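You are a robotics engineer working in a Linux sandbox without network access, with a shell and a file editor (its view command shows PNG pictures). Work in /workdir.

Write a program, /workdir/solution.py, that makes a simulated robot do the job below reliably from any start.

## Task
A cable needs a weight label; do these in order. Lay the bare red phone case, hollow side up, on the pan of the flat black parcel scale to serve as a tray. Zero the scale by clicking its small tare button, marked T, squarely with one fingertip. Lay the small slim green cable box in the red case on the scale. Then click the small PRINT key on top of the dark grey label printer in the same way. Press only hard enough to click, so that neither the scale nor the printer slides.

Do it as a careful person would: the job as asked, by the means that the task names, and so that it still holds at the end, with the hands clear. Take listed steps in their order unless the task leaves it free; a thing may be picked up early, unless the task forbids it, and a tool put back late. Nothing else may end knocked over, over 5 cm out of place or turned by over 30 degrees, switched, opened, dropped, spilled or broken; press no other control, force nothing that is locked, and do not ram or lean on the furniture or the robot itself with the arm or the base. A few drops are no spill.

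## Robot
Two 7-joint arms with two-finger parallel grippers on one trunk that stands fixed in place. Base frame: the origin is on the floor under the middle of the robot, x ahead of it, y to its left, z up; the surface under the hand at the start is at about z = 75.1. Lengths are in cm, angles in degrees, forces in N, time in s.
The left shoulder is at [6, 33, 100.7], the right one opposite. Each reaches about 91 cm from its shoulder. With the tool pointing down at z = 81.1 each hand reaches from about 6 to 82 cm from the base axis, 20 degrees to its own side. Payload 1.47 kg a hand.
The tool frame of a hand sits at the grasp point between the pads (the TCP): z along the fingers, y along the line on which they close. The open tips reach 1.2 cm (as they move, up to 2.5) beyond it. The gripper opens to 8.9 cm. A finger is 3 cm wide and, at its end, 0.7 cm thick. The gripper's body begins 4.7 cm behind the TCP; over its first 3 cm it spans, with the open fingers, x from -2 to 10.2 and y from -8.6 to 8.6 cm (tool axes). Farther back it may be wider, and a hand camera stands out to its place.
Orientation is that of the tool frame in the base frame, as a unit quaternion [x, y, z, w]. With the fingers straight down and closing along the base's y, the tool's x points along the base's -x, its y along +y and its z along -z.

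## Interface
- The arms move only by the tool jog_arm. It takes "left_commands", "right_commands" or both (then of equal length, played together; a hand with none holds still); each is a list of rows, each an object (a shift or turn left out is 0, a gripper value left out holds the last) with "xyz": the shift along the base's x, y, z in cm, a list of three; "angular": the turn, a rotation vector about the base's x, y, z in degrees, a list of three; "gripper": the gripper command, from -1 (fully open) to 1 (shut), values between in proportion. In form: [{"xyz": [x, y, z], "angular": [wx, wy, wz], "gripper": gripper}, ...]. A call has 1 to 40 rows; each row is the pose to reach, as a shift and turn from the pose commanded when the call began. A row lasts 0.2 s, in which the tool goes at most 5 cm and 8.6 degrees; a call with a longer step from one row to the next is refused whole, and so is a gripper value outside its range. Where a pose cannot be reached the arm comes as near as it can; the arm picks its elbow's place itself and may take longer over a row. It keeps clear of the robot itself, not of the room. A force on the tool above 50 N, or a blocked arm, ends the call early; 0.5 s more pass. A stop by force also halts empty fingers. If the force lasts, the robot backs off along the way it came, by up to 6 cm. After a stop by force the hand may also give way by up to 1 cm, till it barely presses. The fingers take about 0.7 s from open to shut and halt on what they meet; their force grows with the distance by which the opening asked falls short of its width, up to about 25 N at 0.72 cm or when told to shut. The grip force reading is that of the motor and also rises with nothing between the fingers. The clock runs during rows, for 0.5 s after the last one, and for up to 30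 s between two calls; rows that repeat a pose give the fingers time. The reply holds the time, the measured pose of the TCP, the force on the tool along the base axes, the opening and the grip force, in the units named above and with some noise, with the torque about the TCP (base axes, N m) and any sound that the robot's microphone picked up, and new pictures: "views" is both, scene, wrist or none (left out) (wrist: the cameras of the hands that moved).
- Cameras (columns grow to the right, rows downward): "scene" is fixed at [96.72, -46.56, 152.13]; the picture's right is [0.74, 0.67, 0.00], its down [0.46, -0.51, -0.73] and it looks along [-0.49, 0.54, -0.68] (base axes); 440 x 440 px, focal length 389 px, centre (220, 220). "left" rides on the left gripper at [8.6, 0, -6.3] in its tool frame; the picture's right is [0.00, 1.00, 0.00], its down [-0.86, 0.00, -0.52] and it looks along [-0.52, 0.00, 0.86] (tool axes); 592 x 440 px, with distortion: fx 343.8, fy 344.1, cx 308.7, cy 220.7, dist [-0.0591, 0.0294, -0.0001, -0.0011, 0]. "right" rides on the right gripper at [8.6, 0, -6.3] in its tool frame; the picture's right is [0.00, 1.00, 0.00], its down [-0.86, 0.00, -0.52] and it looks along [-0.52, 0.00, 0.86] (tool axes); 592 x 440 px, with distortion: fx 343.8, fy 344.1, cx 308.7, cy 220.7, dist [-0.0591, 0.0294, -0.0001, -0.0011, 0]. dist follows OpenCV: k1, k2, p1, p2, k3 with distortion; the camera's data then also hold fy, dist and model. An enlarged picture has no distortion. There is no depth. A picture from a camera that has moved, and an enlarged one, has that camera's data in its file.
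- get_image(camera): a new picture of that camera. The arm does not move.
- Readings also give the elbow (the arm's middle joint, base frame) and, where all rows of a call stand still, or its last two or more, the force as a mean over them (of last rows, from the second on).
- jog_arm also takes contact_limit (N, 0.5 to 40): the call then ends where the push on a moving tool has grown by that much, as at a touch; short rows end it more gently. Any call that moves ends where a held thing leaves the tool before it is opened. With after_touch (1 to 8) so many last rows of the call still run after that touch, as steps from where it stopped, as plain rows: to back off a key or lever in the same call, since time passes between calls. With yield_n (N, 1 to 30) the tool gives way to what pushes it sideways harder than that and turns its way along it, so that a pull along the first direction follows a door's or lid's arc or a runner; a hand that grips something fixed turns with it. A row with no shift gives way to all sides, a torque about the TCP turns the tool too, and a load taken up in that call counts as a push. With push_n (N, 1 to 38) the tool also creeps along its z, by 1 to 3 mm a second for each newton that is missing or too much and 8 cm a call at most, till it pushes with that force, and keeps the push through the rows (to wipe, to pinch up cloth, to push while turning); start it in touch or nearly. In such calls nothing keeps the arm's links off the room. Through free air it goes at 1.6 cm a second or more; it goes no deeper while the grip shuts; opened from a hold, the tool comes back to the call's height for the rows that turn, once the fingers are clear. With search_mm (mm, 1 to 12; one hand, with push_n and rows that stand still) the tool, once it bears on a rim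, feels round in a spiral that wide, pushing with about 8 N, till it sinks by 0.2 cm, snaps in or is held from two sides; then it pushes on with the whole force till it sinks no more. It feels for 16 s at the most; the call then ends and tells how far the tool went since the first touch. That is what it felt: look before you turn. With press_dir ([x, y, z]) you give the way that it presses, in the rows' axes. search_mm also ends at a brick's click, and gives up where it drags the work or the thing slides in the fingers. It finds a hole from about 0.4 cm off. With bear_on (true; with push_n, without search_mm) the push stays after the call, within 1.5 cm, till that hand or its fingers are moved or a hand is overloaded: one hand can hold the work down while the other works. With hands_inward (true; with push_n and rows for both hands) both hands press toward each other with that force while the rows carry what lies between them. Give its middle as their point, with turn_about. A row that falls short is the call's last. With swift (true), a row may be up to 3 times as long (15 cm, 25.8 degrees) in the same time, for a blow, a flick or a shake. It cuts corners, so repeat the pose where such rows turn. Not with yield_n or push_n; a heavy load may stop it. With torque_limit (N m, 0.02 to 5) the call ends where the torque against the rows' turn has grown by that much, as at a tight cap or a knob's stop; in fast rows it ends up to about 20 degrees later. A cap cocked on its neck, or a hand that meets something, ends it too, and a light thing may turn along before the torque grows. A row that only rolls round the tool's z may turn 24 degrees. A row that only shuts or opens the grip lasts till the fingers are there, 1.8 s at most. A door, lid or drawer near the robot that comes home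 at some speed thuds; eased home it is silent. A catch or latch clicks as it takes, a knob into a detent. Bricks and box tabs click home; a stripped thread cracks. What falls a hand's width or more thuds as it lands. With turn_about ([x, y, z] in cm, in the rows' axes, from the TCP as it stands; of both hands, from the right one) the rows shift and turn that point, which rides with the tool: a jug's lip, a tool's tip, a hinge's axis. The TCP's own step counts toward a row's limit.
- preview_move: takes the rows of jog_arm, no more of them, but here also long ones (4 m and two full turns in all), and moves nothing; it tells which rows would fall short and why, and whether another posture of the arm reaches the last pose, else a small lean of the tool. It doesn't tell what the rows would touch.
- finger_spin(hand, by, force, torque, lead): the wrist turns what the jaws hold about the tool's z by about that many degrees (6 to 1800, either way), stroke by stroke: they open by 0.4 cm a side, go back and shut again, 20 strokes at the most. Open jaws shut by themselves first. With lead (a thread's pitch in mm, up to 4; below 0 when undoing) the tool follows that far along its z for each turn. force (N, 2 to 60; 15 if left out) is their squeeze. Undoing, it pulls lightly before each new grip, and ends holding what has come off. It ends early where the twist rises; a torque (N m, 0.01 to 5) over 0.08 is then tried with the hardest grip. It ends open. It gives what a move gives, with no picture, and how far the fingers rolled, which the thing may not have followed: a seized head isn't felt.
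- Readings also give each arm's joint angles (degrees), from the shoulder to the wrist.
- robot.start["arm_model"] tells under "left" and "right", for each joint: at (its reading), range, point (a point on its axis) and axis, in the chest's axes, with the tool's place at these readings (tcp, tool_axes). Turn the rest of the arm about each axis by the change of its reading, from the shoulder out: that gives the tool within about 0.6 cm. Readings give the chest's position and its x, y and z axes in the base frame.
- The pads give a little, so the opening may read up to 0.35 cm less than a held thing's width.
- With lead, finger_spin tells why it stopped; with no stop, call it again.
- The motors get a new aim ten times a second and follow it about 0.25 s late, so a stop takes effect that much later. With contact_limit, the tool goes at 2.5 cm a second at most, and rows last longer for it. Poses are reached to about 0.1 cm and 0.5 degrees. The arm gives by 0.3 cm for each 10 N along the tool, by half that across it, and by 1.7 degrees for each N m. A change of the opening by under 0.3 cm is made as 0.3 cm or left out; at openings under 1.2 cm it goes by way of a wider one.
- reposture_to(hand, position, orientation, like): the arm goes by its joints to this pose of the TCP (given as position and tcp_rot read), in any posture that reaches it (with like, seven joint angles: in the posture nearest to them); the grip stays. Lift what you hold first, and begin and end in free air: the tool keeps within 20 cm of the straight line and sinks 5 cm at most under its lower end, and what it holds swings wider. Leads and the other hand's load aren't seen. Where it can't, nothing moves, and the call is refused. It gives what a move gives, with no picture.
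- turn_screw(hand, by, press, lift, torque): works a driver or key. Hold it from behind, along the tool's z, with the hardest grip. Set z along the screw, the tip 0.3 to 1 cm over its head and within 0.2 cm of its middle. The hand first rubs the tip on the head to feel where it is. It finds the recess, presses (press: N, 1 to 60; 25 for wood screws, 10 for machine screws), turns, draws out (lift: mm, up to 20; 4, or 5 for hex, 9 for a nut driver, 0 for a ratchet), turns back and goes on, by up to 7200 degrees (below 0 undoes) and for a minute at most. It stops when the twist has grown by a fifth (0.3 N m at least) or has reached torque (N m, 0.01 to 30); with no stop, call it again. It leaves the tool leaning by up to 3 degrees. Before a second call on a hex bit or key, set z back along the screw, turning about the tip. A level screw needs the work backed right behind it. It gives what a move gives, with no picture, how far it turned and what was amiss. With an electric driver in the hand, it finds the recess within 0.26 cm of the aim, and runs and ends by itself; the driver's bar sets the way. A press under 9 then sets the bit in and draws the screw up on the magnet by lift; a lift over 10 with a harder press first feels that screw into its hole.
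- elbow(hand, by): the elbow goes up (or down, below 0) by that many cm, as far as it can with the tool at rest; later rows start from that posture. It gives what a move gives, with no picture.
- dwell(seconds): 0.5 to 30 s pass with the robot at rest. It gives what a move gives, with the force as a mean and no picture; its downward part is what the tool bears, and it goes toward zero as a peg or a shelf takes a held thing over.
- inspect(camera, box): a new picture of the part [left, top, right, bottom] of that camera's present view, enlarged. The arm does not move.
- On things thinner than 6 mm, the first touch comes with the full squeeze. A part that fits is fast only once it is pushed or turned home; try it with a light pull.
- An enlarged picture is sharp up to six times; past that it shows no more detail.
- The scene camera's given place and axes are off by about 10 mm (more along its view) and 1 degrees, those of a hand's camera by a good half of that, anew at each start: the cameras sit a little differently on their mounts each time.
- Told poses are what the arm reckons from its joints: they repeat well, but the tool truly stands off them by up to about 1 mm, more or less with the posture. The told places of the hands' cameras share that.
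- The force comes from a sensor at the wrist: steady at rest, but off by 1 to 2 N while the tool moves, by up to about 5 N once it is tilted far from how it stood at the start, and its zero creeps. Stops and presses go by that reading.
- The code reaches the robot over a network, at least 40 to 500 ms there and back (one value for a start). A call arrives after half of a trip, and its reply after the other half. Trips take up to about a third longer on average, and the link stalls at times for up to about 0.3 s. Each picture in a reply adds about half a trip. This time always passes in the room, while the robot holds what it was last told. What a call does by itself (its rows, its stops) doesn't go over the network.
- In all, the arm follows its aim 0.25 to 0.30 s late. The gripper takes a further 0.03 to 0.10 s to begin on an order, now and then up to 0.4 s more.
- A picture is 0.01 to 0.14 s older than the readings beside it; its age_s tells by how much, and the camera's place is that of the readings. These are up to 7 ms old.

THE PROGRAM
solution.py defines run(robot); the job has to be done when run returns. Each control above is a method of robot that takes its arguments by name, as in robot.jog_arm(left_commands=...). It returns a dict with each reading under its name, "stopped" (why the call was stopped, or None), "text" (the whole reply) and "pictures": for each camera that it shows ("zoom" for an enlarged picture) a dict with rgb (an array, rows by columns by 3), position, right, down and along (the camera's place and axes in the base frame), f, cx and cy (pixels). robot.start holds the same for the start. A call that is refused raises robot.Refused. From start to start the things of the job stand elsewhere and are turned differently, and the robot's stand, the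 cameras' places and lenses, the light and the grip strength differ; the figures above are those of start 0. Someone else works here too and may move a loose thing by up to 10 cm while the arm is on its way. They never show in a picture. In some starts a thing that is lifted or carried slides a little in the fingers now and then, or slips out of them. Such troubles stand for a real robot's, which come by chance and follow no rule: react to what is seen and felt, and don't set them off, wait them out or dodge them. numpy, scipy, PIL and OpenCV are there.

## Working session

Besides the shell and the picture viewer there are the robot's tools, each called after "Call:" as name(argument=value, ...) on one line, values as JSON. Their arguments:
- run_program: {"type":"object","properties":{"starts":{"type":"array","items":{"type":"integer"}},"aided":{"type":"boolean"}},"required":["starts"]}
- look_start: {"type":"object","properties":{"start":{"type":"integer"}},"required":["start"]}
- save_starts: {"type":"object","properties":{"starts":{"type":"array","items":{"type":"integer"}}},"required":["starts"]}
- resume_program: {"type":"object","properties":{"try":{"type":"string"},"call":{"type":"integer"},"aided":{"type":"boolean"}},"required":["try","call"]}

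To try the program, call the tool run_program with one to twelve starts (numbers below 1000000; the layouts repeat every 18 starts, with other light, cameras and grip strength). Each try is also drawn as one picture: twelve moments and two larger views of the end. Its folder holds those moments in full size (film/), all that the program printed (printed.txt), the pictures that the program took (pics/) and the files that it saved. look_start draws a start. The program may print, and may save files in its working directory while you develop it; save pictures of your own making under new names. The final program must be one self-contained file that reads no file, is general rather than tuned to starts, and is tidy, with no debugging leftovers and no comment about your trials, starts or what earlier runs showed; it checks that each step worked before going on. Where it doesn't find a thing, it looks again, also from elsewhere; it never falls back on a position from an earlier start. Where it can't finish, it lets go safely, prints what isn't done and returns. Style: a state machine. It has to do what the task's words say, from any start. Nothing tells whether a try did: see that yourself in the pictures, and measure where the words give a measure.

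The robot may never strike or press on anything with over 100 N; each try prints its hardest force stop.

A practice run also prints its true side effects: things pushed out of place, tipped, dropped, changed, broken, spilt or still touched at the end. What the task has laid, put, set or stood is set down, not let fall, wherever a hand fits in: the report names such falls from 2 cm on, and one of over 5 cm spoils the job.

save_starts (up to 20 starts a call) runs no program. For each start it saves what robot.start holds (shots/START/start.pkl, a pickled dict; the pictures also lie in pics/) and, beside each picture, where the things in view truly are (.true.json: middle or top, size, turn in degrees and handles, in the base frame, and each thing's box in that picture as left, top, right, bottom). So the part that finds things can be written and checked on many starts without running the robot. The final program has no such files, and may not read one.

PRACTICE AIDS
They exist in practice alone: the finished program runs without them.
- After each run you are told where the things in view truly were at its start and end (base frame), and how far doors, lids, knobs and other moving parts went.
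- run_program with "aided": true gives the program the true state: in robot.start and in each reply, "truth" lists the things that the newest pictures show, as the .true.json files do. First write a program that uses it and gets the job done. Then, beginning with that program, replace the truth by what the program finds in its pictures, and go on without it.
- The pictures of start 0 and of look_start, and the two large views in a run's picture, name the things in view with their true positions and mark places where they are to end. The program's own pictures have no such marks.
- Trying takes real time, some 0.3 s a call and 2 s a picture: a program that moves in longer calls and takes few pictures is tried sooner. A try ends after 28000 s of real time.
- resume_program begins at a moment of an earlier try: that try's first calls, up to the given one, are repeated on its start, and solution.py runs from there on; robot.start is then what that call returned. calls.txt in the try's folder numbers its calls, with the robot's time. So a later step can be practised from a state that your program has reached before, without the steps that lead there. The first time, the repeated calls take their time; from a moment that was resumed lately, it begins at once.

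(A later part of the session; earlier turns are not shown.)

Call:
run_program(starts=[19,20,21,23,24,25,26,27,28,29,30,31])

```text
start 19: the program ran to its end; ended at 287 s after 163 calls; force stops 0; side effects: none; picture: runs/006_start19/film.png
truly, at the start (base frame, cm): bare phone case middle [29.4, 15.2, 75.7], turned 154.0 degrees; parcel scale pan top [43.8, -9.1, 76.9], turned -92.0 degrees; parcel scale tare button middle [33.2, -14.2, 77.0], slid to -0.0 (shut 0.0, open 0.2); cable box middle [33.4, 33.8, 76.0], turned 81.0 degrees; red phone case top [29.4, 15.2, 75.3], turned 154.0 degrees; print key middle [83.3, 5.8, 83.4], slid to -0.0 (shut 0.0, open 0.2); parcel scale middle [42.0, -9.0, 76.0], turned -92.0 degrees; screen glass middle [55.6, -22.5, 76.1], turned -92.0 degrees; customer phone middle [55.6, -22.5, 75.6], turned -92.0 degrees; packed phone case middle [57.8, 7.0, 75.7], turned -92.0 degrees; sponge middle [54.1, -35.4, 76.7]; curing lamp start key middle [79.4, -12.5, 81.4], slid to -0.0 (shut 0.0, open 0.2); bare phone case middle [56.0, 32.5, 75.7], turned -88.0 degrees; empty yellow-topped sleeve middle [58.0, 20.0, 75.3]; bare phone case middle [56.3, 42.0, 75.7], turned -94.0 degrees
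truly, at the end (base frame, cm): bare phone case middle [43.7, -8.9, 77.5], turned 178.0 degrees; parcel scale pan top [43.8, -9.1, 76.9], turned -92.0 degrees; parcel scale tare button middle [33.2, -14.2, 77.0], slid to -0.0 (shut 0.0, open 0.2); cable box middle [43.7, -8.8, 78.0], turned -2.0 degrees; red phone case top [43.7, -8.9, 77.1], turned 178.0 degrees; print key middle [83.3, 5.8, 83.4], slid to -0.0 (shut 0.0, open 0.2)
truly, parts that move: parcel scale tare button slides from 0 (shut) to 2 (open) mm: -0 at the start, -0 to 1.6 on the way, -0 at the end; print key slides from 0 (shut) to 2 (open) mm: -0 at the start, -0 to 1.5 on the way, -0 at the end; curing lamp start key slides from 0 (shut) to 2 (open) mm: -0 at the start, -0 to -0 on the way, -0 at the end; curing lamp drawer slides from 0 (shut) to 175 (open) mm: 0 at the start, 0 to 0 on the way, 0 at the end; label printer lid turns from 0 (shut) to 105 (open) degrees: -0 at the start, -0 to -0 on the way, -0 at the end; sealer time dial turns from -45 (shut) to 45 (open) degrees: -45 at the start, -45 to -45 on the way, -45 at the end
TAKE_BOX: the fingers missed the cable box
LAY_BOX: stopped in row 4 (left hand): the held thing left the tool; the commanded pose is now the measured one
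LAY_BOX: stopped in row 4 (left hand): the held thing left the tool; the commanded pose is now the measured one
Done: the cable is weighed and its label printed.

start 20: the program ran to its end; ended at 174 s after 116 calls; force stops 0; side effects: none; picture: runs/006_start20/film.png
truly, at the start (base frame, cm): bare phone case middle [40.0, 7.1, 76.2], turned 60.0 degrees; parcel scale pan top [47.8, -16.0, 77.4], turned -95.0 degrees; parcel scale tare button middle [36.9, -20.6, 77.5], slid to -0.0 (shut 0.0, open 0.2); cable box middle [41.6, 23.4, 76.5], turned -1.0 degrees; red phone case top [40.0, 7.1, 75.8], turned 60.0 degrees; print key middle [87.9, -3.2, 83.9], slid to -0.0 (shut 0.0, open 0.2); parcel scale middle [46.0, -15.8, 76.5], turned -95.0 degrees; screen glass middle [58.8, -30.0, 76.6], turned -95.0 degrees; customer phone middle [58.8, -30.0, 76.1], turned -95.0 degrees; empty yellow-topped sleeve middle [63.4, 12.3, 75.8]; bare phone case middle [62.0, 24.9, 76.2], turned -91.0 degrees; packed phone case middle [62.6, -0.7, 76.2], turned -95.0 degrees; sponge middle [56.7, -42.8, 77.3]; bare phone case middle [62.8, 34.4, 76.2], turned -97.0 degrees; sealer time dial middle [74.2, 36.0, 79.0], turned to -45.0 degrees (shut -45.0, open 45.0)
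truly, at the end (base frame, cm): bare phone case middle [47.6, -15.6, 78.0], turned -4.0 degrees; parcel scale pan top [47.8, -16.0, 77.4], turned -95.0 degrees; parcel scale tare button middle [36.9, -20.6, 77.5], slid to -0.0 (shut 0.0, open 0.2); cable box middle [47.6, -15.7, 78.5], turned -4.0 degrees; red phone case top [47.6, -15.6, 77.6], turned -4.0 degrees; print key middle [87.9, -3.2, 83.9], slid to -0.0 (shut 0.0, open 0.2); sponge middle [56.7, -42.8, 77.3]
truly, parts that move: parcel scale tare button slides from 0 (shut) to 2 (open) mm: -0 at the start, -0 to 1.4 on the way, -0 at the end; print key slides from 0 (shut) to 2 (open) mm: -0 at the start, -0 to 1.5 on the way, -0 at the end; sealer time dial turns from -45 (shut) to 45 (open) degrees: -45 at the start, -45 to -45 on the way, -45 at the end; curing lamp start key slides from 0 (shut) to 2 (open) mm: -0 at the start, -0 to -0 on the way, -0 at the end; curing lamp drawer slides from 0 (shut) to 175 (open) mm: 0 at the start, 0 to 0 on the way, 0 at the end; label printer lid turns from 0 (shut) to 105 (open) degrees: -0 at the start, -0 to -0 on the way, -0 at the end; sealer arm turns from -20 (shut) to 0 (open) degrees: -20 at the start, -20 to -20 on the way, -20 at the end
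Done: the cable is weighed and its label printed.

start 21: the program ran to its end; ended at 223 s after 118 calls; force stops 0; side effects: none; picture: runs/006_start21/film.png
truly, at the start (base frame, cm): bare phone case middle [38.3, 9.6, 75.9], turned -151.0 degrees; parcel scale pan top [44.9, -10.3, 77.1], turned -92.0 degrees; parcel scale tare button middle [34.3, -15.4, 77.3], slid to -0.0 (shut 0.0, open 0.2); cable box middle [40.1, 26.3, 76.2], turned -25.0 degrees; red phone case top [38.3, 9.6, 75.5], turned -151.0 degrees; print key middle [84.5, 4.2, 83.6], slid to -0.0 (shut 0.0, open 0.2); parcel scale middle [43.1, -10.2, 76.2], turned -92.0 degrees; bare phone case middle [57.4, 31.2, 75.9], turned -88.0 degrees; empty yellow-topped sleeve middle [59.3, 18.6, 75.5]; screen glass middle [56.6, -23.8, 76.3], turned -92.0 degrees; customer phone middle [56.6, -23.8, 75.8], turned -92.0 degrees; packed phone case middle [59.1, 5.6, 75.9], turned -92.0 degrees; bare phone case middle [57.8, 40.7, 75.9], turned -94.0 degrees; sponge middle [55.0, -36.8, 77.0]
truly, at the end (base frame, cm): bare phone case middle [44.9, -10.2, 77.7], turned 178.0 degrees; parcel scale pan top [44.9, -10.3, 77.1], turned -92.0 degrees; parcel scale tare button middle [34.3, -15.4, 77.3], slid to -0.0 (shut 0.0, open 0.2); cable box middle [44.9, -10.2, 78.2], turned -2.0 degrees; red phone case top [44.9, -10.2, 77.3], turned 178.0 degrees; print key middle [84.5, 4.2, 83.6], slid to -0.0 (shut 0.0, open 0.2)
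truly, parts that move: parcel scale tare button slides from 0 (shut) to 2 (open) mm: -0 at the start, -0 to 1.5 on the way, -0 at the end; print key slides from 0 (shut) to 2 (open) mm: -0 at the start, -0 to 1.5 on the way, -0 at the end; curing lamp start key slides from 0 (shut) to 2 (open) mm: -0 at the start, -0 to -0 on the way, -0 at the end; curing lamp drawer slides from 0 (shut) to 175 (open) mm: 0 at the start, 0 to 0 on the way, 0 at the end; label printer lid turns from 0 (shut) to 105 (open) degrees: -0 at the start, -0 to -0 on the way, -0 at the end; sealer time dial turns from -45 (shut) to 45 (open) degrees: -45 at the start, -45 to -45 on the way, -45 at the end; sealer arm turns from -20 (shut) to 0 (open) degrees: -20 at the start, -20 to -20 on the way, -20 at the end
Done: the cable is weighed and its label printed.

start 23: the program ran to its end; ended at 239 s after 120 calls; force stops 0; side effects: none; picture: runs/006_start23/film.png
truly, at the start (base frame, cm): bare phone case middle [42.3, 9.5, 75.7], turned -86.0 degrees; parcel scale pan top [48.7, -16.7, 76.9], turned -94.0 degrees; parcel scale tare button middle [38.0, -21.5, 77.1], slid to -0.0 (shut 0.0, open 0.2); cable box middle [37.0, 40.3, 76.0], turned -180.0 degrees; red phone case top [42.3, 9.5, 75.3], turned -86.0 degrees; print key middle [88.7, -3.4, 83.4], slid to -0.0 (shut 0.0, open 0.2); parcel scale middle [46.9, -16.6, 76.0], turned -94.0 degrees; bare phone case middle [62.4, 24.4, 75.7], turned -90.0 degrees; packed phone case middle [63.3, -1.3, 75.7], turned -94.0 degrees; empty yellow-topped sleeve middle [64.0, 11.7, 75.3]; screen glass middle [60.0, -30.6, 76.1], turned -94.0 degrees; bare phone case middle [63.1, 33.8, 75.7], turned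 -96.0 degrees; customer phone middle [60.0, -30.6, 75.6], turned -94.0 degrees; sponge middle [58.0, -43.5, 76.8]; sealer time dial middle [74.5, 35.5, 78.5], turned to -45.0 degrees (shut -45.0, open 45.0)
truly, at the end (base frame, cm): bare phone case middle [48.4, -16.8, 77.5], turned 175.0 degrees; parcel scale pan top [48.7, -16.7, 76.9], turned -94.0 degrees; parcel scale tare button middle [38.0, -21.5, 77.1], slid to -0.0 (shut 0.0, open 0.2); cable box middle [48.5, -16.6, 78.0], turned 176.0 degrees; red phone case top [48.4, -16.8, 77.1], turned 175.0 degrees; print key middle [88.7, -3.4, 83.4], slid to -0.0 (shut 0.0, open 0.2)
truly, parts that move: parcel scale tare button slides from 0 (shut) to 2 (open) mm: -0 at the start, -0 to 1.8 on the way, -0 at the end; print key slides from 0 (shut) to 2 (open) mm: -0 at the start, -0 to 1.5 on the way, -0 at the end; sealer time dial turns from -45 (shut) to 45 (open) degrees: -45 at the start, -45 to -45 on the way, -45 at the end; curing lamp start key slides from 0 (shut) to 2 (open) mm: -0 at the start, -0 to -0 on the way, -0 at the end; curing lamp drawer slides from 0 (shut) to 175 (open) mm: 0 at the start, 0 to 0 on the way, 0 at the end; label printer lid turns from 0 (shut) to 105 (open) degrees: -0 at the start, -0 to -0 on the way, -0 at the end; sealer arm turns from -20 (shut) to 0 (open) degrees: -20 at the start, -20 to -20 on the way, -20 at the end
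Done: the cable is weighed and its label printed.

start 24: the program ran to its end; ended at 161 s after 107 calls; force stops 0; side effects: none; picture: runs/006_start24/film.png
truly, at the start (base frame, cm): bare phone case middle [29.2, -9.5, 74.7], turned 1.0 degrees; parcel scale pan top [49.8, -16.7, 76.0], turned -84.0 degrees; parcel scale tare button middle [40.0, -23.3, 76.1], slid to -0.0 (shut 0.0, open 0.2); cable box middle [39.3, 20.4, 75.1], turned 10.0 degrees; red phone case top [29.2, -9.5, 74.4], turned 1.0 degrees; print key middle [86.8, 3.3, 82.4], slid to -0.0 (shut 0.0, open 0.2); parcel scale middle [48.0, -16.9, 75.1], turned -84.0 degrees; empty yellow-topped sleeve middle [59.9, 13.9, 74.3]; bare phone case middle [56.2, 26.1, 74.7], turned -80.0 degrees; packed phone case middle [61.5, 1.0, 74.8], turned -84.0 degrees; screen glass middle [63.2, -28.4, 75.2], turned -84.0 degrees; customer phone middle [63.2, -28.4, 74.6], turned -84.0 degrees; bare phone case middle [55.2, 35.6, 74.7], turned -86.0 degrees; sponge middle [63.5, -41.5, 75.8]; sealer time dial middle [66.1, 39.2, 77.6], turned to -45.0 degrees (shut -45.0, open 45.0)
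truly, at the end (base frame, cm): bare phone case middle [49.6, -16.8, 76.5], turned 5.0 degrees; parcel scale pan top [49.8, -16.7, 76.0], turned -84.0 degrees; parcel scale tare button middle [40.0, -23.3, 76.1], slid to -0.0 (shut 0.0, open 0.2); cable box middle [49.7, -17.0, 77.1], turned 6.0 degrees; red phone case top [49.6, -16.8, 76.2], turned 5.0 degrees; print key middle [86.8, 3.3, 82.4], slid to -0.0 (shut 0.0, open 0.2)
truly, parts that move: parcel scale tare button slides from 0 (shut) to 2 (open) mm: -0 at the start, -0 to 1.7 on the way, -0 at the end; print key slides from 0 (shut) to 2 (open) mm: -0 at the start, -0 to 1.5 on the way, -0 at the end; sealer time dial turns from -45 (shut) to 45 (open) degrees: -45 at the start, -45 to -45 on the way, -45 at the end; curing lamp start key slides from 0 (shut) to 2 (open) mm: -0 at the start, -0 to -0 on the way, -0 at the end; curing lamp drawer slides from 0 (shut) to 175 (open) mm: 0 at the start, 0 to 0 on the way, 0 at the end; label printer lid turns from 0 (shut) to 105 (open) degrees: -0 at the start, -0 to -0 on the way, -0 at the end; sealer arm turns from -20 (shut) to 0 (open) degrees: -20 at the start, -20 to -20 on the way, -20 at the end
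Done: the cable is weighed and its label printed.

start 25: the program ran to its end; ended at 166 s after 109 calls; force stops 0; side effects: none; picture: runs/006_start25/film.png
truly, at the start (base frame, cm): bare phone case middle [32.5, 16.8, 75.1], turned 96.0 degrees; parcel scale pan top [44.7, -10.8, 76.3], turned -93.0 degrees; parcel scale tare button middle [34.0, -15.7, 76.4], slid to -0.0 (shut 0.0, open 0.2); cable box middle [40.2, 44.7, 75.4], turned -36.0 degrees; red phone case top [32.5, 16.8, 74.7], turned 96.0 degrees; print key middle [84.4, 3.2, 82.8], slid to -0.0 (shut 0.0, open 0.2); bare phone case middle [57.7, 30.5, 75.1], turned -89.0 degrees; parcel scale middle [42.9, -10.7, 75.4], turned -93.0 degrees; bare phone case middle [58.2, 40.0, 75.1], turned -95.0 degrees; empty yellow-topped sleeve middle [59.4, 17.9, 74.7]; sealer time dial middle [69.5, 41.9, 77.9], turned to -45.0 degrees (shut -45.0, open 45.0); packed phone case middle [59.0, 4.9, 75.1], turned -93.0 degrees; screen glass middle [56.1, -24.4, 75.5], turned -93.0 degrees; customer phone middle [56.1, -24.4, 75.0], turned -93.0 degrees; sealer arm middle [85.2, 41.0, 89.7], turned to -20.0 degrees (shut -20.0, open 0.0)
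truly, at the end (base frame, cm): bare phone case middle [44.7, -10.5, 76.9], turned -3.0 degrees; parcel scale pan top [44.7, -10.8, 76.3], turned -93.0 degrees; parcel scale tare button middle [34.0, -15.7, 76.4], slid to -0.0 (shut 0.0, open 0.2); cable box middle [44.7, -10.6, 77.4], turned 177.0 degrees; red phone case top [44.7, -10.5, 76.5], turned -3.0 degrees; print key middle [84.4, 3.2, 82.8], slid to -0.0 (shut 0.0, open 0.2)
truly, parts that move: parcel scale tare button slides from 0 (shut) to 2 (open) mm: -0 at the start, -0 to 1.1 on the way, -0 at the end; print key slides from 0 (shut) to 2 (open) mm: -0 at the start, -0 to 1.5 on the way, -0 at the end; sealer time dial turns from -45 (shut) to 45 (open) degrees: -45 at the start, -45 to -45 on the way, -45 at the end; sealer arm turns from -20 (shut) to 0 (open) degrees: -20 at the start, -20 to -20 on the way, -20 at the end; curing lamp start key slides from 0 (shut) to 2 (open) mm: -0 at the start, -0 to -0 on the way, -0 at the end; curing lamp drawer slides from 0 (shut) to 175 (open) mm: 0 at the start, 0 to 0 on the way, 0 at the end; label printer lid turns from 0 (shut) to 105 (open) degrees: -0 at the start, -0 to -0 on the way, -0 at the end
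Done: the cable is weighed and its label printed.

start 26: the program ran to its end; ended at 188 s after 112 calls; force stops 0; side effects: none; picture: runs/006_start26/film.png
truly, at the start (base frame, cm): bare phone case middle [26.0, 2.2, 75.4], turned -178.0 degrees; parcel scale pan top [44.1, -13.6, 76.6], turned -93.0 degrees; parcel scale tare button middle [33.4, -18.6, 76.7], slid to -0.0 (shut 0.0, open 0.2); cable box middle [30.6, 37.6, 75.7], turned -46.0 degrees; red phone case top [26.0, 2.2, 75.0], turned -178.0 degrees; print key middle [83.7, 0.6, 83.1], slid to -0.0 (shut 0.0, open 0.2); parcel scale middle [42.3, -13.5, 75.7], turned -93.0 degrees; screen glass middle [55.6, -27.2, 75.8], turned -93.0 degrees; customer phone middle [55.6, -27.2, 75.3], turned -93.0 degrees; bare phone case middle [56.9, 27.8, 75.4], turned -89.0 degrees; empty yellow-topped sleeve middle [58.7, 15.2, 75.0]; packed phone case middle [58.3, 2.2, 75.4], turned -93.0 degrees; sponge middle [54.0, -40.1, 76.4]; bare phone case middle [57.3, 37.3, 75.4], turned -95.0 degrees; sealer time dial middle [68.6, 39.2, 78.2], turned to -45.0 degrees (shut -45.0, open 45.0); curing lamp start key middle [79.6, -17.6, 81.1], slid to -0.0 (shut 0.0, open 0.2)
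truly, at the end (base frame, cm): bare phone case middle [44.0, -13.5, 77.2], turned 178.0 degrees; parcel scale pan top [44.1, -13.6, 76.6], turned -93.0 degrees; parcel scale tare button middle [33.4, -18.6, 76.7], slid to -0.0 (shut 0.0, open 0.2); cable box middle [44.0, -13.6, 77.7], turned 178.0 degrees; red phone case top [44.0, -13.5, 76.8], turned 178.0 degrees; print key middle [83.7, 0.6, 83.1], slid to -0.0 (shut 0.0, open 0.2); sponge middle [54.0, -40.1, 76.4]
truly, parts that move: parcel scale tare button slides from 0 (shut) to 2 (open) mm: -0 at the start, -0 to 1.2 on the way, -0 at the end; print key slides from 0 (shut) to 2 (open) mm: -0 at the start, -0 to 1.5 on the way, -0 at the end; sealer time dial turns from -45 (shut) to 45 (open) degrees: -45 at the start, -45 to -45 on the way, -45 at the end; curing lamp start key slides from 0 (shut) to 2 (open) mm: -0 at the start, -0 to -0 on the way, -0 at the end; curing lamp drawer slides from 0 (shut) to 175 (open) mm: 0 at the start, 0 to 0 on the way, 0 at the end; label printer lid turns from 0 (shut) to 105 (open) degrees: -0 at the start, -0 to -0 on the way, -0 at the end; sealer arm turns from -20 (shut) to 0 (open) degrees: -20 at the start, -20 to -20 on the way, -20 at the end
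Done: the cable is weighed and its label printed.

start 27: the program ran to its end; ended at 217 s after 121 calls; force stops 0; side effects: none; picture: runs/006_start27/film.png
truly, at the start (base frame, cm): bare phone case middle [39.7, 1.8, 76.5], turned -120.0 degrees; parcel scale pan top [48.2, -21.7, 77.8], turned -97.0 degrees; parcel scale tare button middle [37.2, -26.0, 77.9], slid to -0.0 (shut 0.0, open 0.2); cable box middle [47.3, 24.4, 76.9], turned -162.0 degrees; red phone case top [39.7, 1.8, 76.2], turned -120.0 degrees; print key middle [88.7, -10.1, 84.2], slid to -0.0 (shut 0.0, open 0.2); parcel scale middle [46.4, -21.5, 76.9], turned -97.0 degrees; screen glass middle [58.8, -36.0, 77.0], turned -97.0 degrees; customer phone middle [58.8, -36.0, 76.4], turned -97.0 degrees; packed phone case middle [63.5, -6.9, 76.6], turned -97.0 degrees; sponge middle [56.3, -48.8, 77.6]
truly, at the end (base frame, cm): bare phone case middle [48.1, -21.5, 78.3], turned 174.0 degrees; parcel scale pan top [48.2, -21.7, 77.8], turned -97.0 degrees; parcel scale tare button middle [37.2, -26.0, 77.9], slid to -0.0 (shut 0.0, open 0.2); cable box middle [48.1, -21.5, 78.9], turned 174.0 degrees; red phone case top [48.1, -21.5, 78.0], turned 174.0 degrees; print key middle [88.7, -10.1, 84.2], slid to -0.0 (shut 0.0, open 0.2); sponge middle [56.3, -48.8, 77.6]
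truly, parts that move: parcel scale tare button slides from 0 (shut) to 2 (open) mm: -0 at the start, -0 to 2 on the way, -0 at the end; print key slides from 0 (shut) to 2 (open) mm: -0 at the start, -0 to 1.5 on the way, -0 at the end; curing lamp start key slides from 0 (shut) to 2 (open) mm: -0 at the start, -0 to -0 on the way, -0 at the end; label printer lid turns from 0 (shut) to 105 (open) degrees: -0 at the start, -0 to -0 on the way, -0 at the end; curing lamp drawer slides from 0 (shut) to 175 (open) mm: 0 at the start, 0 to 0 on the way, 0 at the end; sealer arm turns from -20 (shut) to 0 (open) degrees: -20 at the start, -20 to -20 on the way, -20 at the end; sealer time dial turns from -45 (shut) to 45 (open) degrees: -45 at the start, -45 to -45 on the way, -45 at the end
Done: the cable is weighed and its label printed.

start 28: the program ran to its end; ended at 196 s after 123 calls; force stops 0; side effects: none; picture: runs/006_start28/film.png
truly, at the start (base frame, cm): bare phone case middle [36.3, 31.8, 76.1], turned -123.0 degrees; parcel scale pan top [53.0, -11.7, 77.3], turned -84.0 degrees; parcel scale tare button middle [43.3, -18.4, 77.5], slid to -0.0 (shut 0.0, open 0.2); cable box middle [45.7, 17.7, 76.4], turned -77.0 degrees; red phone case top [36.3, 31.8, 75.7], turned -123.0 degrees; print key middle [89.9, 8.7, 83.8], slid to -0.0 (shut 0.0, open 0.2); parcel scale middle [51.2, -11.9, 76.4], turned -84.0 degrees; bare phone case middle [59.0, 31.2, 76.1], turned -80.0 degrees; empty yellow-topped sleeve middle [62.8, 19.0, 75.7]; packed phone case middle [64.5, 6.2, 76.1], turned -84.0 degrees; bare phone case middle [57.9, 40.6, 76.1], turned -86.0 degrees
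truly, at the end (base frame, cm): bare phone case middle [52.9, -11.9, 77.9], turned -174.0 degrees; parcel scale pan top [53.0, -11.7, 77.3], turned -84.0 degrees; parcel scale tare button middle [43.3, -18.4, 77.5], slid to -0.0 (shut 0.0, open 0.2); cable box middle [53.0, -12.0, 78.4], turned -174.0 degrees; red phone case top [52.9, -11.9, 77.5], turned -174.0 degrees; print key middle [89.9, 8.7, 83.8], slid to -0.0 (shut 0.0, open 0.2)
truly, parts that move: parcel scale tare button slides from 0 (shut) to 2 (open) mm: -0 at the start, -0 to 2 on the way, -0 at the end; print key slides from 0 (shut) to 2 (open) mm: -0 at the start, -0 to 1 on the way, -0 at the end; curing lamp drawer slides from 0 (shut) to 175 (open) mm: 0 at the start, 0 to 0 on the way, 0 at the end; curing lamp start key slides from 0 (shut) to 2 (open) mm: -0 at the start, -0 to -0 on the way, -0 at the end; label printer lid turns from 0 (shut) to 105 (open) degrees: -0 at the start, -0 to -0 on the way, -0 at the end; sealer arm turns from -20 (shut) to 0 (open) degrees: -20 at the start, -20 to -20 on the way, -20 at the end; sealer time dial turns from -45 (shut) to 45 (open) degrees: -45 at the start, -45 to -45 on the way, -45 at the end
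TAKE_CASE: the red case is not where it was
Done: the cable is weighed and its label printed.

start 29: the program ran to its end; ended at 207 s after 110 calls; force stops 0; side effects: none; picture: runs/006_start29/film.png
truly, at the start (base frame, cm): bare phone case middle [37.8, 33.0, 76.0], turned -179.0 degrees; parcel scale pan top [48.5, -3.5, 77.2], turned -83.0 degrees; parcel scale tare button middle [38.8, -10.1, 77.3], slid to -0.0 (shut 0.0, open 0.2); cable box middle [22.3, 51.3, 76.3], turned -121.0 degrees; red phone case top [37.8, 33.0, 75.6], turned -179.0 degrees; print key middle [85.3, 17.1, 83.7], slid to -0.0 (shut 0.0, open 0.2); parcel scale middle [46.7, -3.7, 76.3], turned -83.0 degrees; packed phone case middle [60.0, 14.4, 76.0], turned -83.0 degrees; screen glass middle [62.1, -15.0, 76.4], turned -83.0 degrees; customer phone middle [62.1, -15.0, 75.9], turned -83.0 degrees; bare phone case middle [53.2, 48.9, 76.0], turned -85.0 degrees; bare phone case middle [54.3, 39.5, 76.0], turned -79.0 degrees; sealer time dial middle [64.0, 52.7, 78.8], turned to -45.0 degrees (shut -45.0, open 45.0); sealer arm middle [79.7, 54.5, 90.6], turned to -20.0 degrees (shut -20.0, open 0.0); empty yellow-topped sleeve middle [58.2, 27.3, 75.6]; sponge middle [62.6, -28.0, 77.0]
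truly, at the end (base frame, cm): bare phone case middle [48.3, -3.3, 77.8], turned -173.0 degrees; parcel scale pan top [48.5, -3.5, 77.2], turned -83.0 degrees; parcel scale tare button middle [38.8, -10.1, 77.3], slid to -0.0 (shut 0.0, open 0.2); cable box middle [48.3, -3.3, 78.3], turned -173.0 degrees; red phone case top [48.3, -3.3, 77.4], turned -173.0 degrees; print key middle [85.3, 17.1, 83.7], slid to -0.0 (shut 0.0, open 0.2); bare phone case middle [53.2, 48.9, 76.0], turned -85.0 degrees
truly, parts that move: parcel scale tare button slides from 0 (shut) to 2 (open) mm: -0 at the start, -0 to 1.1 on the way, -0 at the end; print key slides from 0 (shut) to 2 (open) mm: -0 at the start, -0 to 0.9 on the way, -0 at the end; sealer time dial turns from -45 (shut) to 45 (open) degrees: -45 at the start, -45 to -45 on the way, -45 at the end; sealer arm turns from -20 (shut) to 0 (open) degrees: -20 at the start, -20 to -20 on the way, -20 at the end; curing lamp start key slides from 0 (shut) to 2 (open) mm: -0 at the start, -0 to -0 on the way, -0 at the end; curing lamp drawer slides from 0 (shut) to 175 (open) mm: 0 at the start, 0 to 0 on the way, 0 at the end; label printer lid turns from 0 (shut) to 105 (open) degrees: -0 at the start, -0 to -0 on the way, -0 at the end
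Done: the cable is weighed and its label printed.

start 30: the program ran to its end; ended at 171 s after 109 calls; force stops 0; side effects: none; picture: runs/006_start30/film.png
truly, at the start (base frame, cm): bare phone case middle [37.1, 12.9, 75.8], turned 79.0 degrees; parcel scale pan top [48.1, -6.9, 77.0], turned -90.0 degrees; parcel scale tare button middle [37.8, -12.5, 77.2], slid to -0.0 (shut 0.0, open 0.2); cable box middle [29.9, 48.1, 76.1], turned 163.0 degrees; red phone case top [37.1, 12.9, 75.4], turned 79.0 degrees; print key middle [87.0, 9.5, 83.5], slid to -0.0 (shut 0.0, open 0.2); parcel scale middle [46.3, -6.9, 76.1], turned -90.0 degrees; screen glass middle [60.4, -19.8, 76.2], turned -90.0 degrees; customer phone middle [60.4, -19.8, 75.7], turned -90.0 degrees
truly, at the end (base frame, cm): bare phone case middle [48.0, -6.7, 77.6], turned 0.0 degrees; parcel scale pan top [48.1, -6.9, 77.0], turned -90.0 degrees; parcel scale tare button middle [37.8, -12.5, 77.2], slid to -0.0 (shut 0.0, open 0.2); cable box middle [48.1, -6.9, 78.1], turned 0.0 degrees; red phone case top [48.0, -6.7, 77.2], turned 0.0 degrees; print key middle [87.0, 9.5, 83.5], slid to -0.0 (shut 0.0, open 0.2)
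truly, parts that move: parcel scale tare button slides from 0 (shut) to 2 (open) mm: -0 at the start, -0 to 1.5 on the way, -0 at the end; print key slides from 0 (shut) to 2 (open) mm: -0 at the start, -0 to 1.4 on the way, -0 at the end; curing lamp start key slides from 0 (shut) to 2 (open) mm: -0 at the start, -0 to -0 on the way, -0 at the end; curing lamp drawer slides from 0 (shut) to 175 (open) mm: 0 at the start, 0 to 0 on the way, 0 at the end; label printer lid turns from 0 (shut) to 105 (open) degrees: -0 at the start, -0 to -0 on the way, -0 at the end; sealer time dial turns from -45 (shut) to 45 (open) degrees: -45 at the start, -45 to -45 on the way, -45 at the end; sealer arm turns from -20 (shut) to 0 (open) degrees: -20 at the start, -20 to -20 on the way, -20 at the end
Done: the cable is weighed and its label printed.

start 31: the program ran to its end; ended at 185 s after 118 calls; force stops 0; side effects: none; picture: runs/006_start31/film.png
truly, at the start (base frame, cm): bare phone case middle [36.8, 14.2, 76.0], turned 37.0 degrees; parcel scale pan top [45.9, -7.2, 77.3], turned -88.0 degrees; parcel scale tare button middle [35.8, -13.1, 77.4], slid to -0.0 (shut 0.0, open 0.2); cable box middle [28.3, 48.1, 76.4], turned 58.0 degrees; red phone case top [36.8, 14.2, 75.7], turned 37.0 degrees; print key middle [84.1, 10.7, 83.7], slid to -0.0 (shut 0.0, open 0.2); bare phone case middle [54.8, 35.2, 76.0], turned -84.0 degrees; bare phone case middle [54.4, 44.7, 76.0], turned -90.0 degrees; parcel scale middle [44.1, -7.2, 76.4], turned -88.0 degrees; sealer time dial middle [65.5, 47.7, 78.9], turned to -45.0 degrees (shut -45.0, open 45.0); empty yellow-topped sleeve middle [57.8, 22.9, 75.6]; sealer arm middle [81.2, 48.4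, 90.7], turned to -20.0 degrees (shut -20.0, open 0.0); packed phone case middle [58.7, 9.9, 76.1], turned -88.0 degrees; screen glass middle [58.7, -19.6, 76.5], turned -88.0 degrees; customer phone middle [58.7, -19.6, 75.9], turned -88.0 degrees; desk charger middle [61.0, 65.5, 77.3], turned -88.0 degrees
truly, at the end (base frame, cm): bare phone case middle [45.9, -6.9, 77.8], turned 2.0 degrees; parcel scale pan top [45.9, -7.2, 77.3], turned -88.0 degrees; parcel scale tare button middle [35.8, -13.1, 77.4], slid to -0.0 (shut 0.0, open 0.2); cable box middle [46.0, -6.9, 78.4], turned 2.0 degrees; red phone case top [45.9, -6.9, 77.5], turned 2.0 degrees; print key middle [84.1, 10.7, 83.7], slid to -0.0 (shut 0.0, open 0.2); bare phone case middle [54.4, 44.7, 76.0], turned -90.0 degrees; desk charger middle [61.0, 65.5, 77.3], turned -88.0 degrees
truly, parts that move: parcel scale tare button slides from 0 (shut) to 2 (open) mm: -0 at the start, -0 to 1.9 on the way, -0 at the end; print key slides from 0 (shut) to 2 (open) mm: -0 at the start, -0 to 1.5 on the way, -0 at the end; sealer time dial turns from -45 (shut) to 45 (open) degrees: -45 at the start, -45 to -45 on the way, -45 at the end; sealer arm turns from -20 (shut) to 0 (open) degrees: -20 at the start, -20 to -20 on the way, -20 at the end; curing lamp start key slides from 0 (shut) to 2 (open) mm: -0 at the start, -0 to -0 on the way, -0 at the end; curing lamp drawer slides from 0 (shut) to 175 (open) mm: 0 at the start, 0 to 0 on the way, 0 at the end; label printer lid turns from 0 (shut) to 105 (open) degrees: -0 at the start, -0 to -0 on the way, -0 at the end
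TAKE_BOX: the cable box is not where it was
Done: the cable is weighed and its label printed.
```

```bash
cd /workdir && ls runs && wc -l dev/core.py && sed -n 1,330p dev/core.py
```

```text
002_start0
003_start1
004_start4
005_start0
005_start14
005_start4
006_start19
006_start20
006_start21
006_start23
006_start24
006_start25
006_start26
006_start27
006_start28
006_start29
006_start30
006_start31
1006 dev/core.py
"""Weigh a cable box in a red phone case on the parcel scale and print its label.

Lengths are in cm, angles in degrees, forces in N.  Only the shapes and colours
of the things are known beforehand: where they are comes from the hand cameras.
The state machine is the class Job at the end of the file.
"""
import itertools
from collections import Counter
from enum import Enum, auto
from typing import NamedTuple

import cv2
import numpy as np
from scipy.ndimage import gaussian_filter1d
from scipy.optimize import least_squares
from scipy.signal import find_peaks
from scipy.spatial.transform import Rotation

# The robot.
SHOULDER = np.array([6.0, 33.0, 100.7])   # the left one
UPPER_ARM, FOREARM = 29.77, 35.12
UPPER_ARM_BEND, ELBOW_BEND = 10.2, 22.9   # built into the links
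WRIST_BACK, WRIST_ASIDE = 24.7, 7.6       # the wrist, from the TCP
MIN_STRETCH, MAX_STRETCH = 13.0, 64.2     # shoulder to wrist
MAX_ROLL = 155.0
HAND_CAMERA = np.array([8.6, 0.0, -6.3])
HAND_CAMERA_AXIS = np.array([-0.517, 0.0, 0.856])
FULL_OPENING = 8.88
FINGER_WIDTH, FINGER_THICKNESS = 3.0, 0.7
NOMINAL_COUNTER = 75.0

# Views over the left half of the work space: x, y, z, lean, roll.
SURVEY_VIEWS = [(45, 0, 102, 0, -60), (60, 8, 106, 31, 0), (40, 8, 108, 31, 0),
                (50, 25, 102, 0, 100), (40, 42, 108, 31, 0)]
SEARCH_VIEWS = [(32, 52, 112, 25, 0), (50, 40, 114, 40, 0), (34, 12, 112, 15, 0),
                (62, 15, 112, 50, 0), (48, -5, 110, 40, 0)]

UP = np.array([0.0, 0.0, 1.0])
FINGERS_DOWN = np.diag([1.0, -1.0, -1.0])


class Setback(Exception):
    """A step did not work; it may be tried again."""


# ---------------------------------------------------------------- geometry

def turn(axis, angle):
    return Rotation.from_euler(axis, angle, degrees=True).as_matrix()


def rotation(vector):
    return Rotation.from_rotvec(vector, degrees=True).as_matrix()


def heading(vector):
    return np.degrees(np.arctan2(vector[1], vector[0]))


def corners(xs, ys, zs):
    return np.array(list(itertools.product(xs, ys, zs)), float)


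def bounding_rectangle(points):
    """Middle, length, width and heading of the least rectangle round points, from above."""
    middle, (a, b), angle = cv2.minAreaRect(points[:, :2].astype(np.float32))
    return middle, max(a, b), min(a, b), angle if a > b else angle + 90


def tip_reach(opening):
    """How far the fingertips stand beyond the TCP at this opening."""
    return np.interp(opening, [0, 3.6, 5.3, 7.1, 8.0, 8.9], [2.45, 2.45, 2.25, 1.83, 1.56, 1.22])


class Pose(NamedTuple):
    at: np.ndarray
    axes: np.ndarray

    def point(self, local):
        return self.at + np.asarray(local) @ self.axes.T

    def local(self, point):
        return (np.asarray(point) - self.at) @ self.axes

    def __matmul__(self, other):
        return Pose(self.point(other.at), self.axes @ other.axes)

    def inverse(self):
        return Pose(-self.at @ self.axes, self.axes.T)

    def shifted(self, by):
        return Pose(self.at + by, self.axes)

    def raised(self, by):
        return self.shifted(by * UP)

    def levelled(self):
        return Pose(self.at, turn('z', heading(self.axes[:, 0])))

    @property
    def tilt(self):
        return np.degrees(np.arccos(min(1.0, abs(self.axes[2, 2]))))


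# ---------------------------------------------------------------- cameras

class View:
    """One picture of a hand camera, corrected for how the camera sits on its mount."""

    def __init__(self, picture, arm):
        self.rgb = picture['rgb']
        self.grey = cv2.cvtColor(self.rgb, cv2.COLOR_RGB2GRAY)
        self.focal = np.array([picture['f'], picture.get('fy', picture['f'])])
        self.centre = np.array([picture['cx'], picture['cy']]) - 0.5
        self.distortion = np.array(picture.get('dist', np.zeros(5)), float)
        axes = np.array([picture['right'], picture['down'], picture['along']]).T
        self.told = Pose(np.array(picture['position']), Rotation.from_matrix(axes).as_matrix())
        self.arm, self.tool, self.opening = arm, arm.pose, arm.opening

    @property
    def camera(self):
        return self.told @ self.arm.mount

    def project(self, points):
        seen = self.camera.local(points)
        depth = np.maximum(seen[..., 2], 0.5)
        x, y = seen[..., 0] / depth, seen[..., 1] / depth
        k1, k2, p1, p2, k3 = self.distortion
        r2 = np.minimum(x * x + y * y, 4.0)
        radial = 1 + r2 * (k1 + r2 * (k2 + r2 * k3))
        bent = np.stack([x * radial + 2 * p1 * x * y + p2 * (r2 + 2 * x * x),
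                         y * radial + 2 * p2 * x * y + p1 * (r2 + 2 * y * y)], -1)
        return bent * self.focal + self.centre

    def rays(self, pixels):
        """Unit rays through the pixels, in the camera's axes."""
        bent = (np.reshape(pixels, (-1, 1, 2)) - self.centre) / self.focal
        flat = cv2.undistortPoints(bent, np.eye(3), self.distortion)[:, 0]
        rays = np.c_[flat, np.ones(len(flat))]
        return rays / np.linalg.norm(rays, axis=1, keepdims=True)

    def on_plane(self, pixels, height):
        camera = self.camera
        rays = self.rays(pixels) @ camera.axes.T
        return camera.at + rays * (height - camera.at[2]) / np.minimum(rays[:, 2:], -0.05)

    def grid(self, pose, size, density):
        """The pixels that show a rectangle lying at pose, with density samples a cm."""
        columns, rows = (np.arange(n) - (n - 1) / 2 for n in np.round(np.multiply(size, density)))
        x, y = np.meshgrid(columns / density, -rows / density)
        return self.project(pose.point(np.stack([x, y, 0 * x], -1))).astype(np.float32)

    def patch(self, pose, size, density):
        """That rectangle as seen from straight above."""
        grid = self.grid(pose, size, density)
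        return cv2.remap(self.grey.astype(np.float32), grid, None, cv2.INTER_LINEAR)

    def fill(self, pixels):
        """Mask of the convex hull of the pixels."""
        mask = np.zeros(self.grey.shape, np.uint8)
        cv2.fillConvexPoly(mask, cv2.convexHull(np.round(pixels).astype(np.int32)), 1)
        return mask > 0

    def unobstructed(self):
        """Mask of the picture without its border and the hand's own fingers."""
        mask = np.zeros(self.grey.shape, bool)
        mask[3:-3, 3:-3] = True
        pad, tip = self.opening / 2, tip_reach(self.opening)
        across = (-FINGER_WIDTH / 2 - 0.2, FINGER_WIDTH / 2 + 0.2)
        parts = [corners(across, (pad - 0.2, pad + 0.9), (tip + 0.2, tip - 4.5)),
                 corners(across, (pad, pad + 1.8), (tip - 0.6, tip - 4.5)),
                 corners(across, (pad - 1.0, 8.8), (tip - 3.8, tip - 7.0))]
        for part, side in itertools.product(parts, (1, -1)):
            mask &= ~self.fill(self.project(self.tool.point(part * [1, side, 1])))
        return mask


def match_views(views):
    """Rays to spots that two views both show: (view, other view, its rays, the other's rays)."""
    sift = cv2.SIFT_create(2500, contrastThreshold=0.015, enable_precise_upscale=True)
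    counter = Pose(np.array([50.0, 0.0, NOMINAL_COUNTER]), np.eye(3))
    density, features, matches = 9, [], []
    for view in views:
        grid = view.grid(counter, (70, 90), density)
        mask = cv2.remap(view.unobstructed().astype(np.uint8), grid, None, cv2.INTER_NEAREST)
        spots, looks = sift.detectAndCompute(cv2.remap(view.grey, grid, None, cv2.INTER_LINEAR), mask)
        if len(spots) > 10:
            places = np.float32([spot.pt for spot in spots])
            rays = view.rays(cv2.remap(grid, places[None], None, cv2.INTER_LINEAR))
            features.append((view, places / density, looks, rays))
    for first, second in itertools.combinations(features, 2):
        (a, places_a, looks_a, rays_a), (b, places_b, looks_b, rays_b) = first, second
        pairs = [(best.queryIdx, best.trainIdx)
                 for best, other in cv2.BFMatcher().knnMatch(looks_a, looks_b, k=2)
                 if best.distance < 0.75 * other.distance
                 and np.linalg.norm(places_a[best.queryIdx] - places_b[best.trainIdx]) < 6]
        if pairs and np.linalg.norm(a.told.at - b.told.at) > 8:
            i, j = np.transpose(pairs)
            matches.append((a, b, rays_a[i], rays_b[j]))
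    return matches


def calibrate(views):
    """The camera mount that makes the views' rays meet, and the height of the counter."""
    matches = match_views(views)
    if sum(len(match[2]) for match in matches) < 100:
        raise Setback('too little detail in view to calibrate a camera')

    def mount(values):
        return Pose(values[:3], rotation(values[3:]))

    def meet(values):
        gaps, heights = [], []
        for a, b, rays_a, rays_b in matches:
            first, second = a.told @ mount(values), b.told @ mount(values)
            u, v, base = rays_a @ first.axes.T, rays_b @ second.axes.T, second.at - first.at
            normal = np.cross(u, v)
            sine = np.maximum(np.linalg.norm(normal, axis=1), 1e-6)
            gaps.append(normal @ base / sine)
            heights.append(first.at[2] + u[:, 2] * np.sum(np.cross(base, v) * normal, 1) / sine ** 2)
        return np.concatenate(gaps), np.concatenate(heights)

    values = np.zeros(6)
    for tolerance in (0.5, 0.15, 0.05):
        values = least_squares(lambda x: meet(x)[0], values, loss='cauchy', f_scale=tolerance).x
    gaps, heights = meet(values)
    heights = heights[np.abs(gaps) < 0.1]
    if len(heights) < 0.5 * len(gaps):
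        raise Setback('the views of a camera do not agree')
    # The counter is the lowest level on which many of the spots lie.
    counts, levels = np.histogram(heights, np.arange(-8, 8, 0.05) + NOMINAL_COUNTER)
    counts = gaussian_filter1d(counts.astype(float), 2.5)
    peaks = find_peaks(counts, height=0.3 * counts.max())[0]
    if not len(peaks):
        raise Setback('the counter was not seen')
    return mount(values), np.median(heights[np.abs(heights - levels[peaks[0]]) < 0.25])


# ---------------------------------------------------------------- loose things

class Sighting(NamedTuple):
    pose: Pose          # the middle of the underside; x along the length, z up
    size: tuple         # length, width and height as it lies
    outlines: list      # (view, pixels on the outline) behind this pose
    overlap: float      # of the fitted shape and the coloured patch
    visible: float      # share of the shape that is in plain view

    @property
    def whole(self):
        return self.visible > 0.85


class Thing:
    """A block of one colour, found by fitting its shape to the outline of that colour."""

    def __init__(self, name, sizes, rounding, masks, spare, tip_gap):
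        self.name, self.sizes, self.rounding, self.masks = name, sizes, rounding, masks
        self.spare = spare        # opening beyond its width with which to go round it
        self.tip_gap = tip_gap    # height of the gripping fingertips over its underside
        self.seen = None

    def shape(self, size):
        angles = np.radians(np.linspace(0, 90, 5))
        arc = (np.array(size[:2]) / 2 - self.rounding
               + self.rounding * np.c_[np.cos(angles), np.sin(angles)])
        quarter = np.c_[arc, np.full(len(arc), size[2])]
        return np.concatenate([quarter * signs for signs in corners((1, -1), (1, -1), (0, 1))])

    def fit(self, outlines, guess, size):
        """The pose near guess at which the shape has these outlines."""
        shape = self.shape(size)

        def pose(values):
            return guess @ Pose(values[:3], rotation(values[3:6]))

        def misfit(values):
            points, fringe = pose(values).point(shape), values[6]
            errors = [values * [0.05, 0.05, 1.0, 0.4, 0.4, 0.01, 2.0]]
            for view, outline in outlines:
                pixels = view.project(points)
                hull = pixels[cv2.convexHull(pixels.astype(np.float32), returnPoints=False)[:, 0]]
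                normals = (np.roll(hull, -1, 0) - hull)[:, ::-1] * [1, -1]
                normals /= np.maximum(np.linalg.norm(normals, axis=1, keepdims=True), 1e-9)
                outside = np.max(outline @ normals.T - np.sum(hull * normals, 1), 1) - fringe
                errors.append(outside / (1 + outside ** 2) ** 0.3)
            return np.concatenate(errors)

        return pose(least_squares(misfit, np.zeros(7), x_scale=[1, 1, 1, 8, 8, 8, 2], max_nfev=40).x)

    def patches(self, view, clear):
        """Patches of the thing's colour: (hull, pixels that lie on the thing's own outline)."""
        for mask, core in self.masks(cv2.GaussianBlur(view.rgb.astype(np.float32), (0, 0), 0.7)):
            mask = cv2.morphologyEx(mask.astype(np.uint8), cv2.MORPH_CLOSE, np.ones((3, 3)))
            mask &= cv2.dilate(clear.astype(np.uint8), np.ones((5, 5)))
            for contour in cv2.findContours(mask, cv2.RETR_EXTERNAL, cv2.CHAIN_APPROX_NONE)[0]:
                hull = cv2.convexHull(contour)
                if cv2.contourArea(hull) < 300 or core[view.fill(hull) & (mask > 0)].mean() < 0.12:
                    continue
                outline = [(x, y) for x, y in contour[::1 + len(contour) // 250, 0].tolist()
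                           if clear[y, x] and cv2.pointPolygonTest(hull, (x, y), True) < 2]
                if len(outline) > 25:
                    yield hull, np.array(outline, float)

    def guesses(self, view, hull, counter):
        for size in self.sizes:
            middle, length, width, angle = bounding_rectangle(view.on_plane(hull, counter + size[2]))
            if 0.3 * size[0] < length < 1.5 * size[0] and 0.3 * size[1] < width < size[1] + 5:
                for extra in (0,) if length > 0.7 * size[0] else (0, 90):
                    yield Pose(np.array([*middle, counter]), turn('z', angle + extra)), size

    def find(self, view, counter, expected=None):
        """The best sighting in this view, or None; expected is a (pose, size) to start from."""
        clear, found = view.unobstructed(), []
        for hull, outline in self.patches(view, clear):
            patch = view.fill(hull) & clear
            for guess, size in [expected] if expected else self.guesses(view, hull, counter):
                pose = self.fit([(view, outline)], guess, size)
                pixels = view.project(pose.point(self.shape(size)))
                drawn = view.fill(pixels) & clear
                overlap = np.sum(drawn & patch) / np.sum(drawn | patch)
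                visible = drawn.sum() / max(1.0, cv2.contourArea(cv2.convexHull(np.float32(pixels))))
                if overlap > 0.82 and visible > 0.3 and -1.5 < pose.at[2] - counter < 9:
                    found.append(Sighting(pose, size, [(view, outline)], overlap, min(1.0, visible)))
        return max(found, key=lambda s: s.overlap + 0.1 * s.visible - 0.002 * s.pose.tilt, default=None)


def without_fringe(strength):
    """Mask that leaves out the blurred fringe round a patch of colour."""
    return strength > 0.45 * cv2.dilate(strength, np.ones((7, 7)))
```

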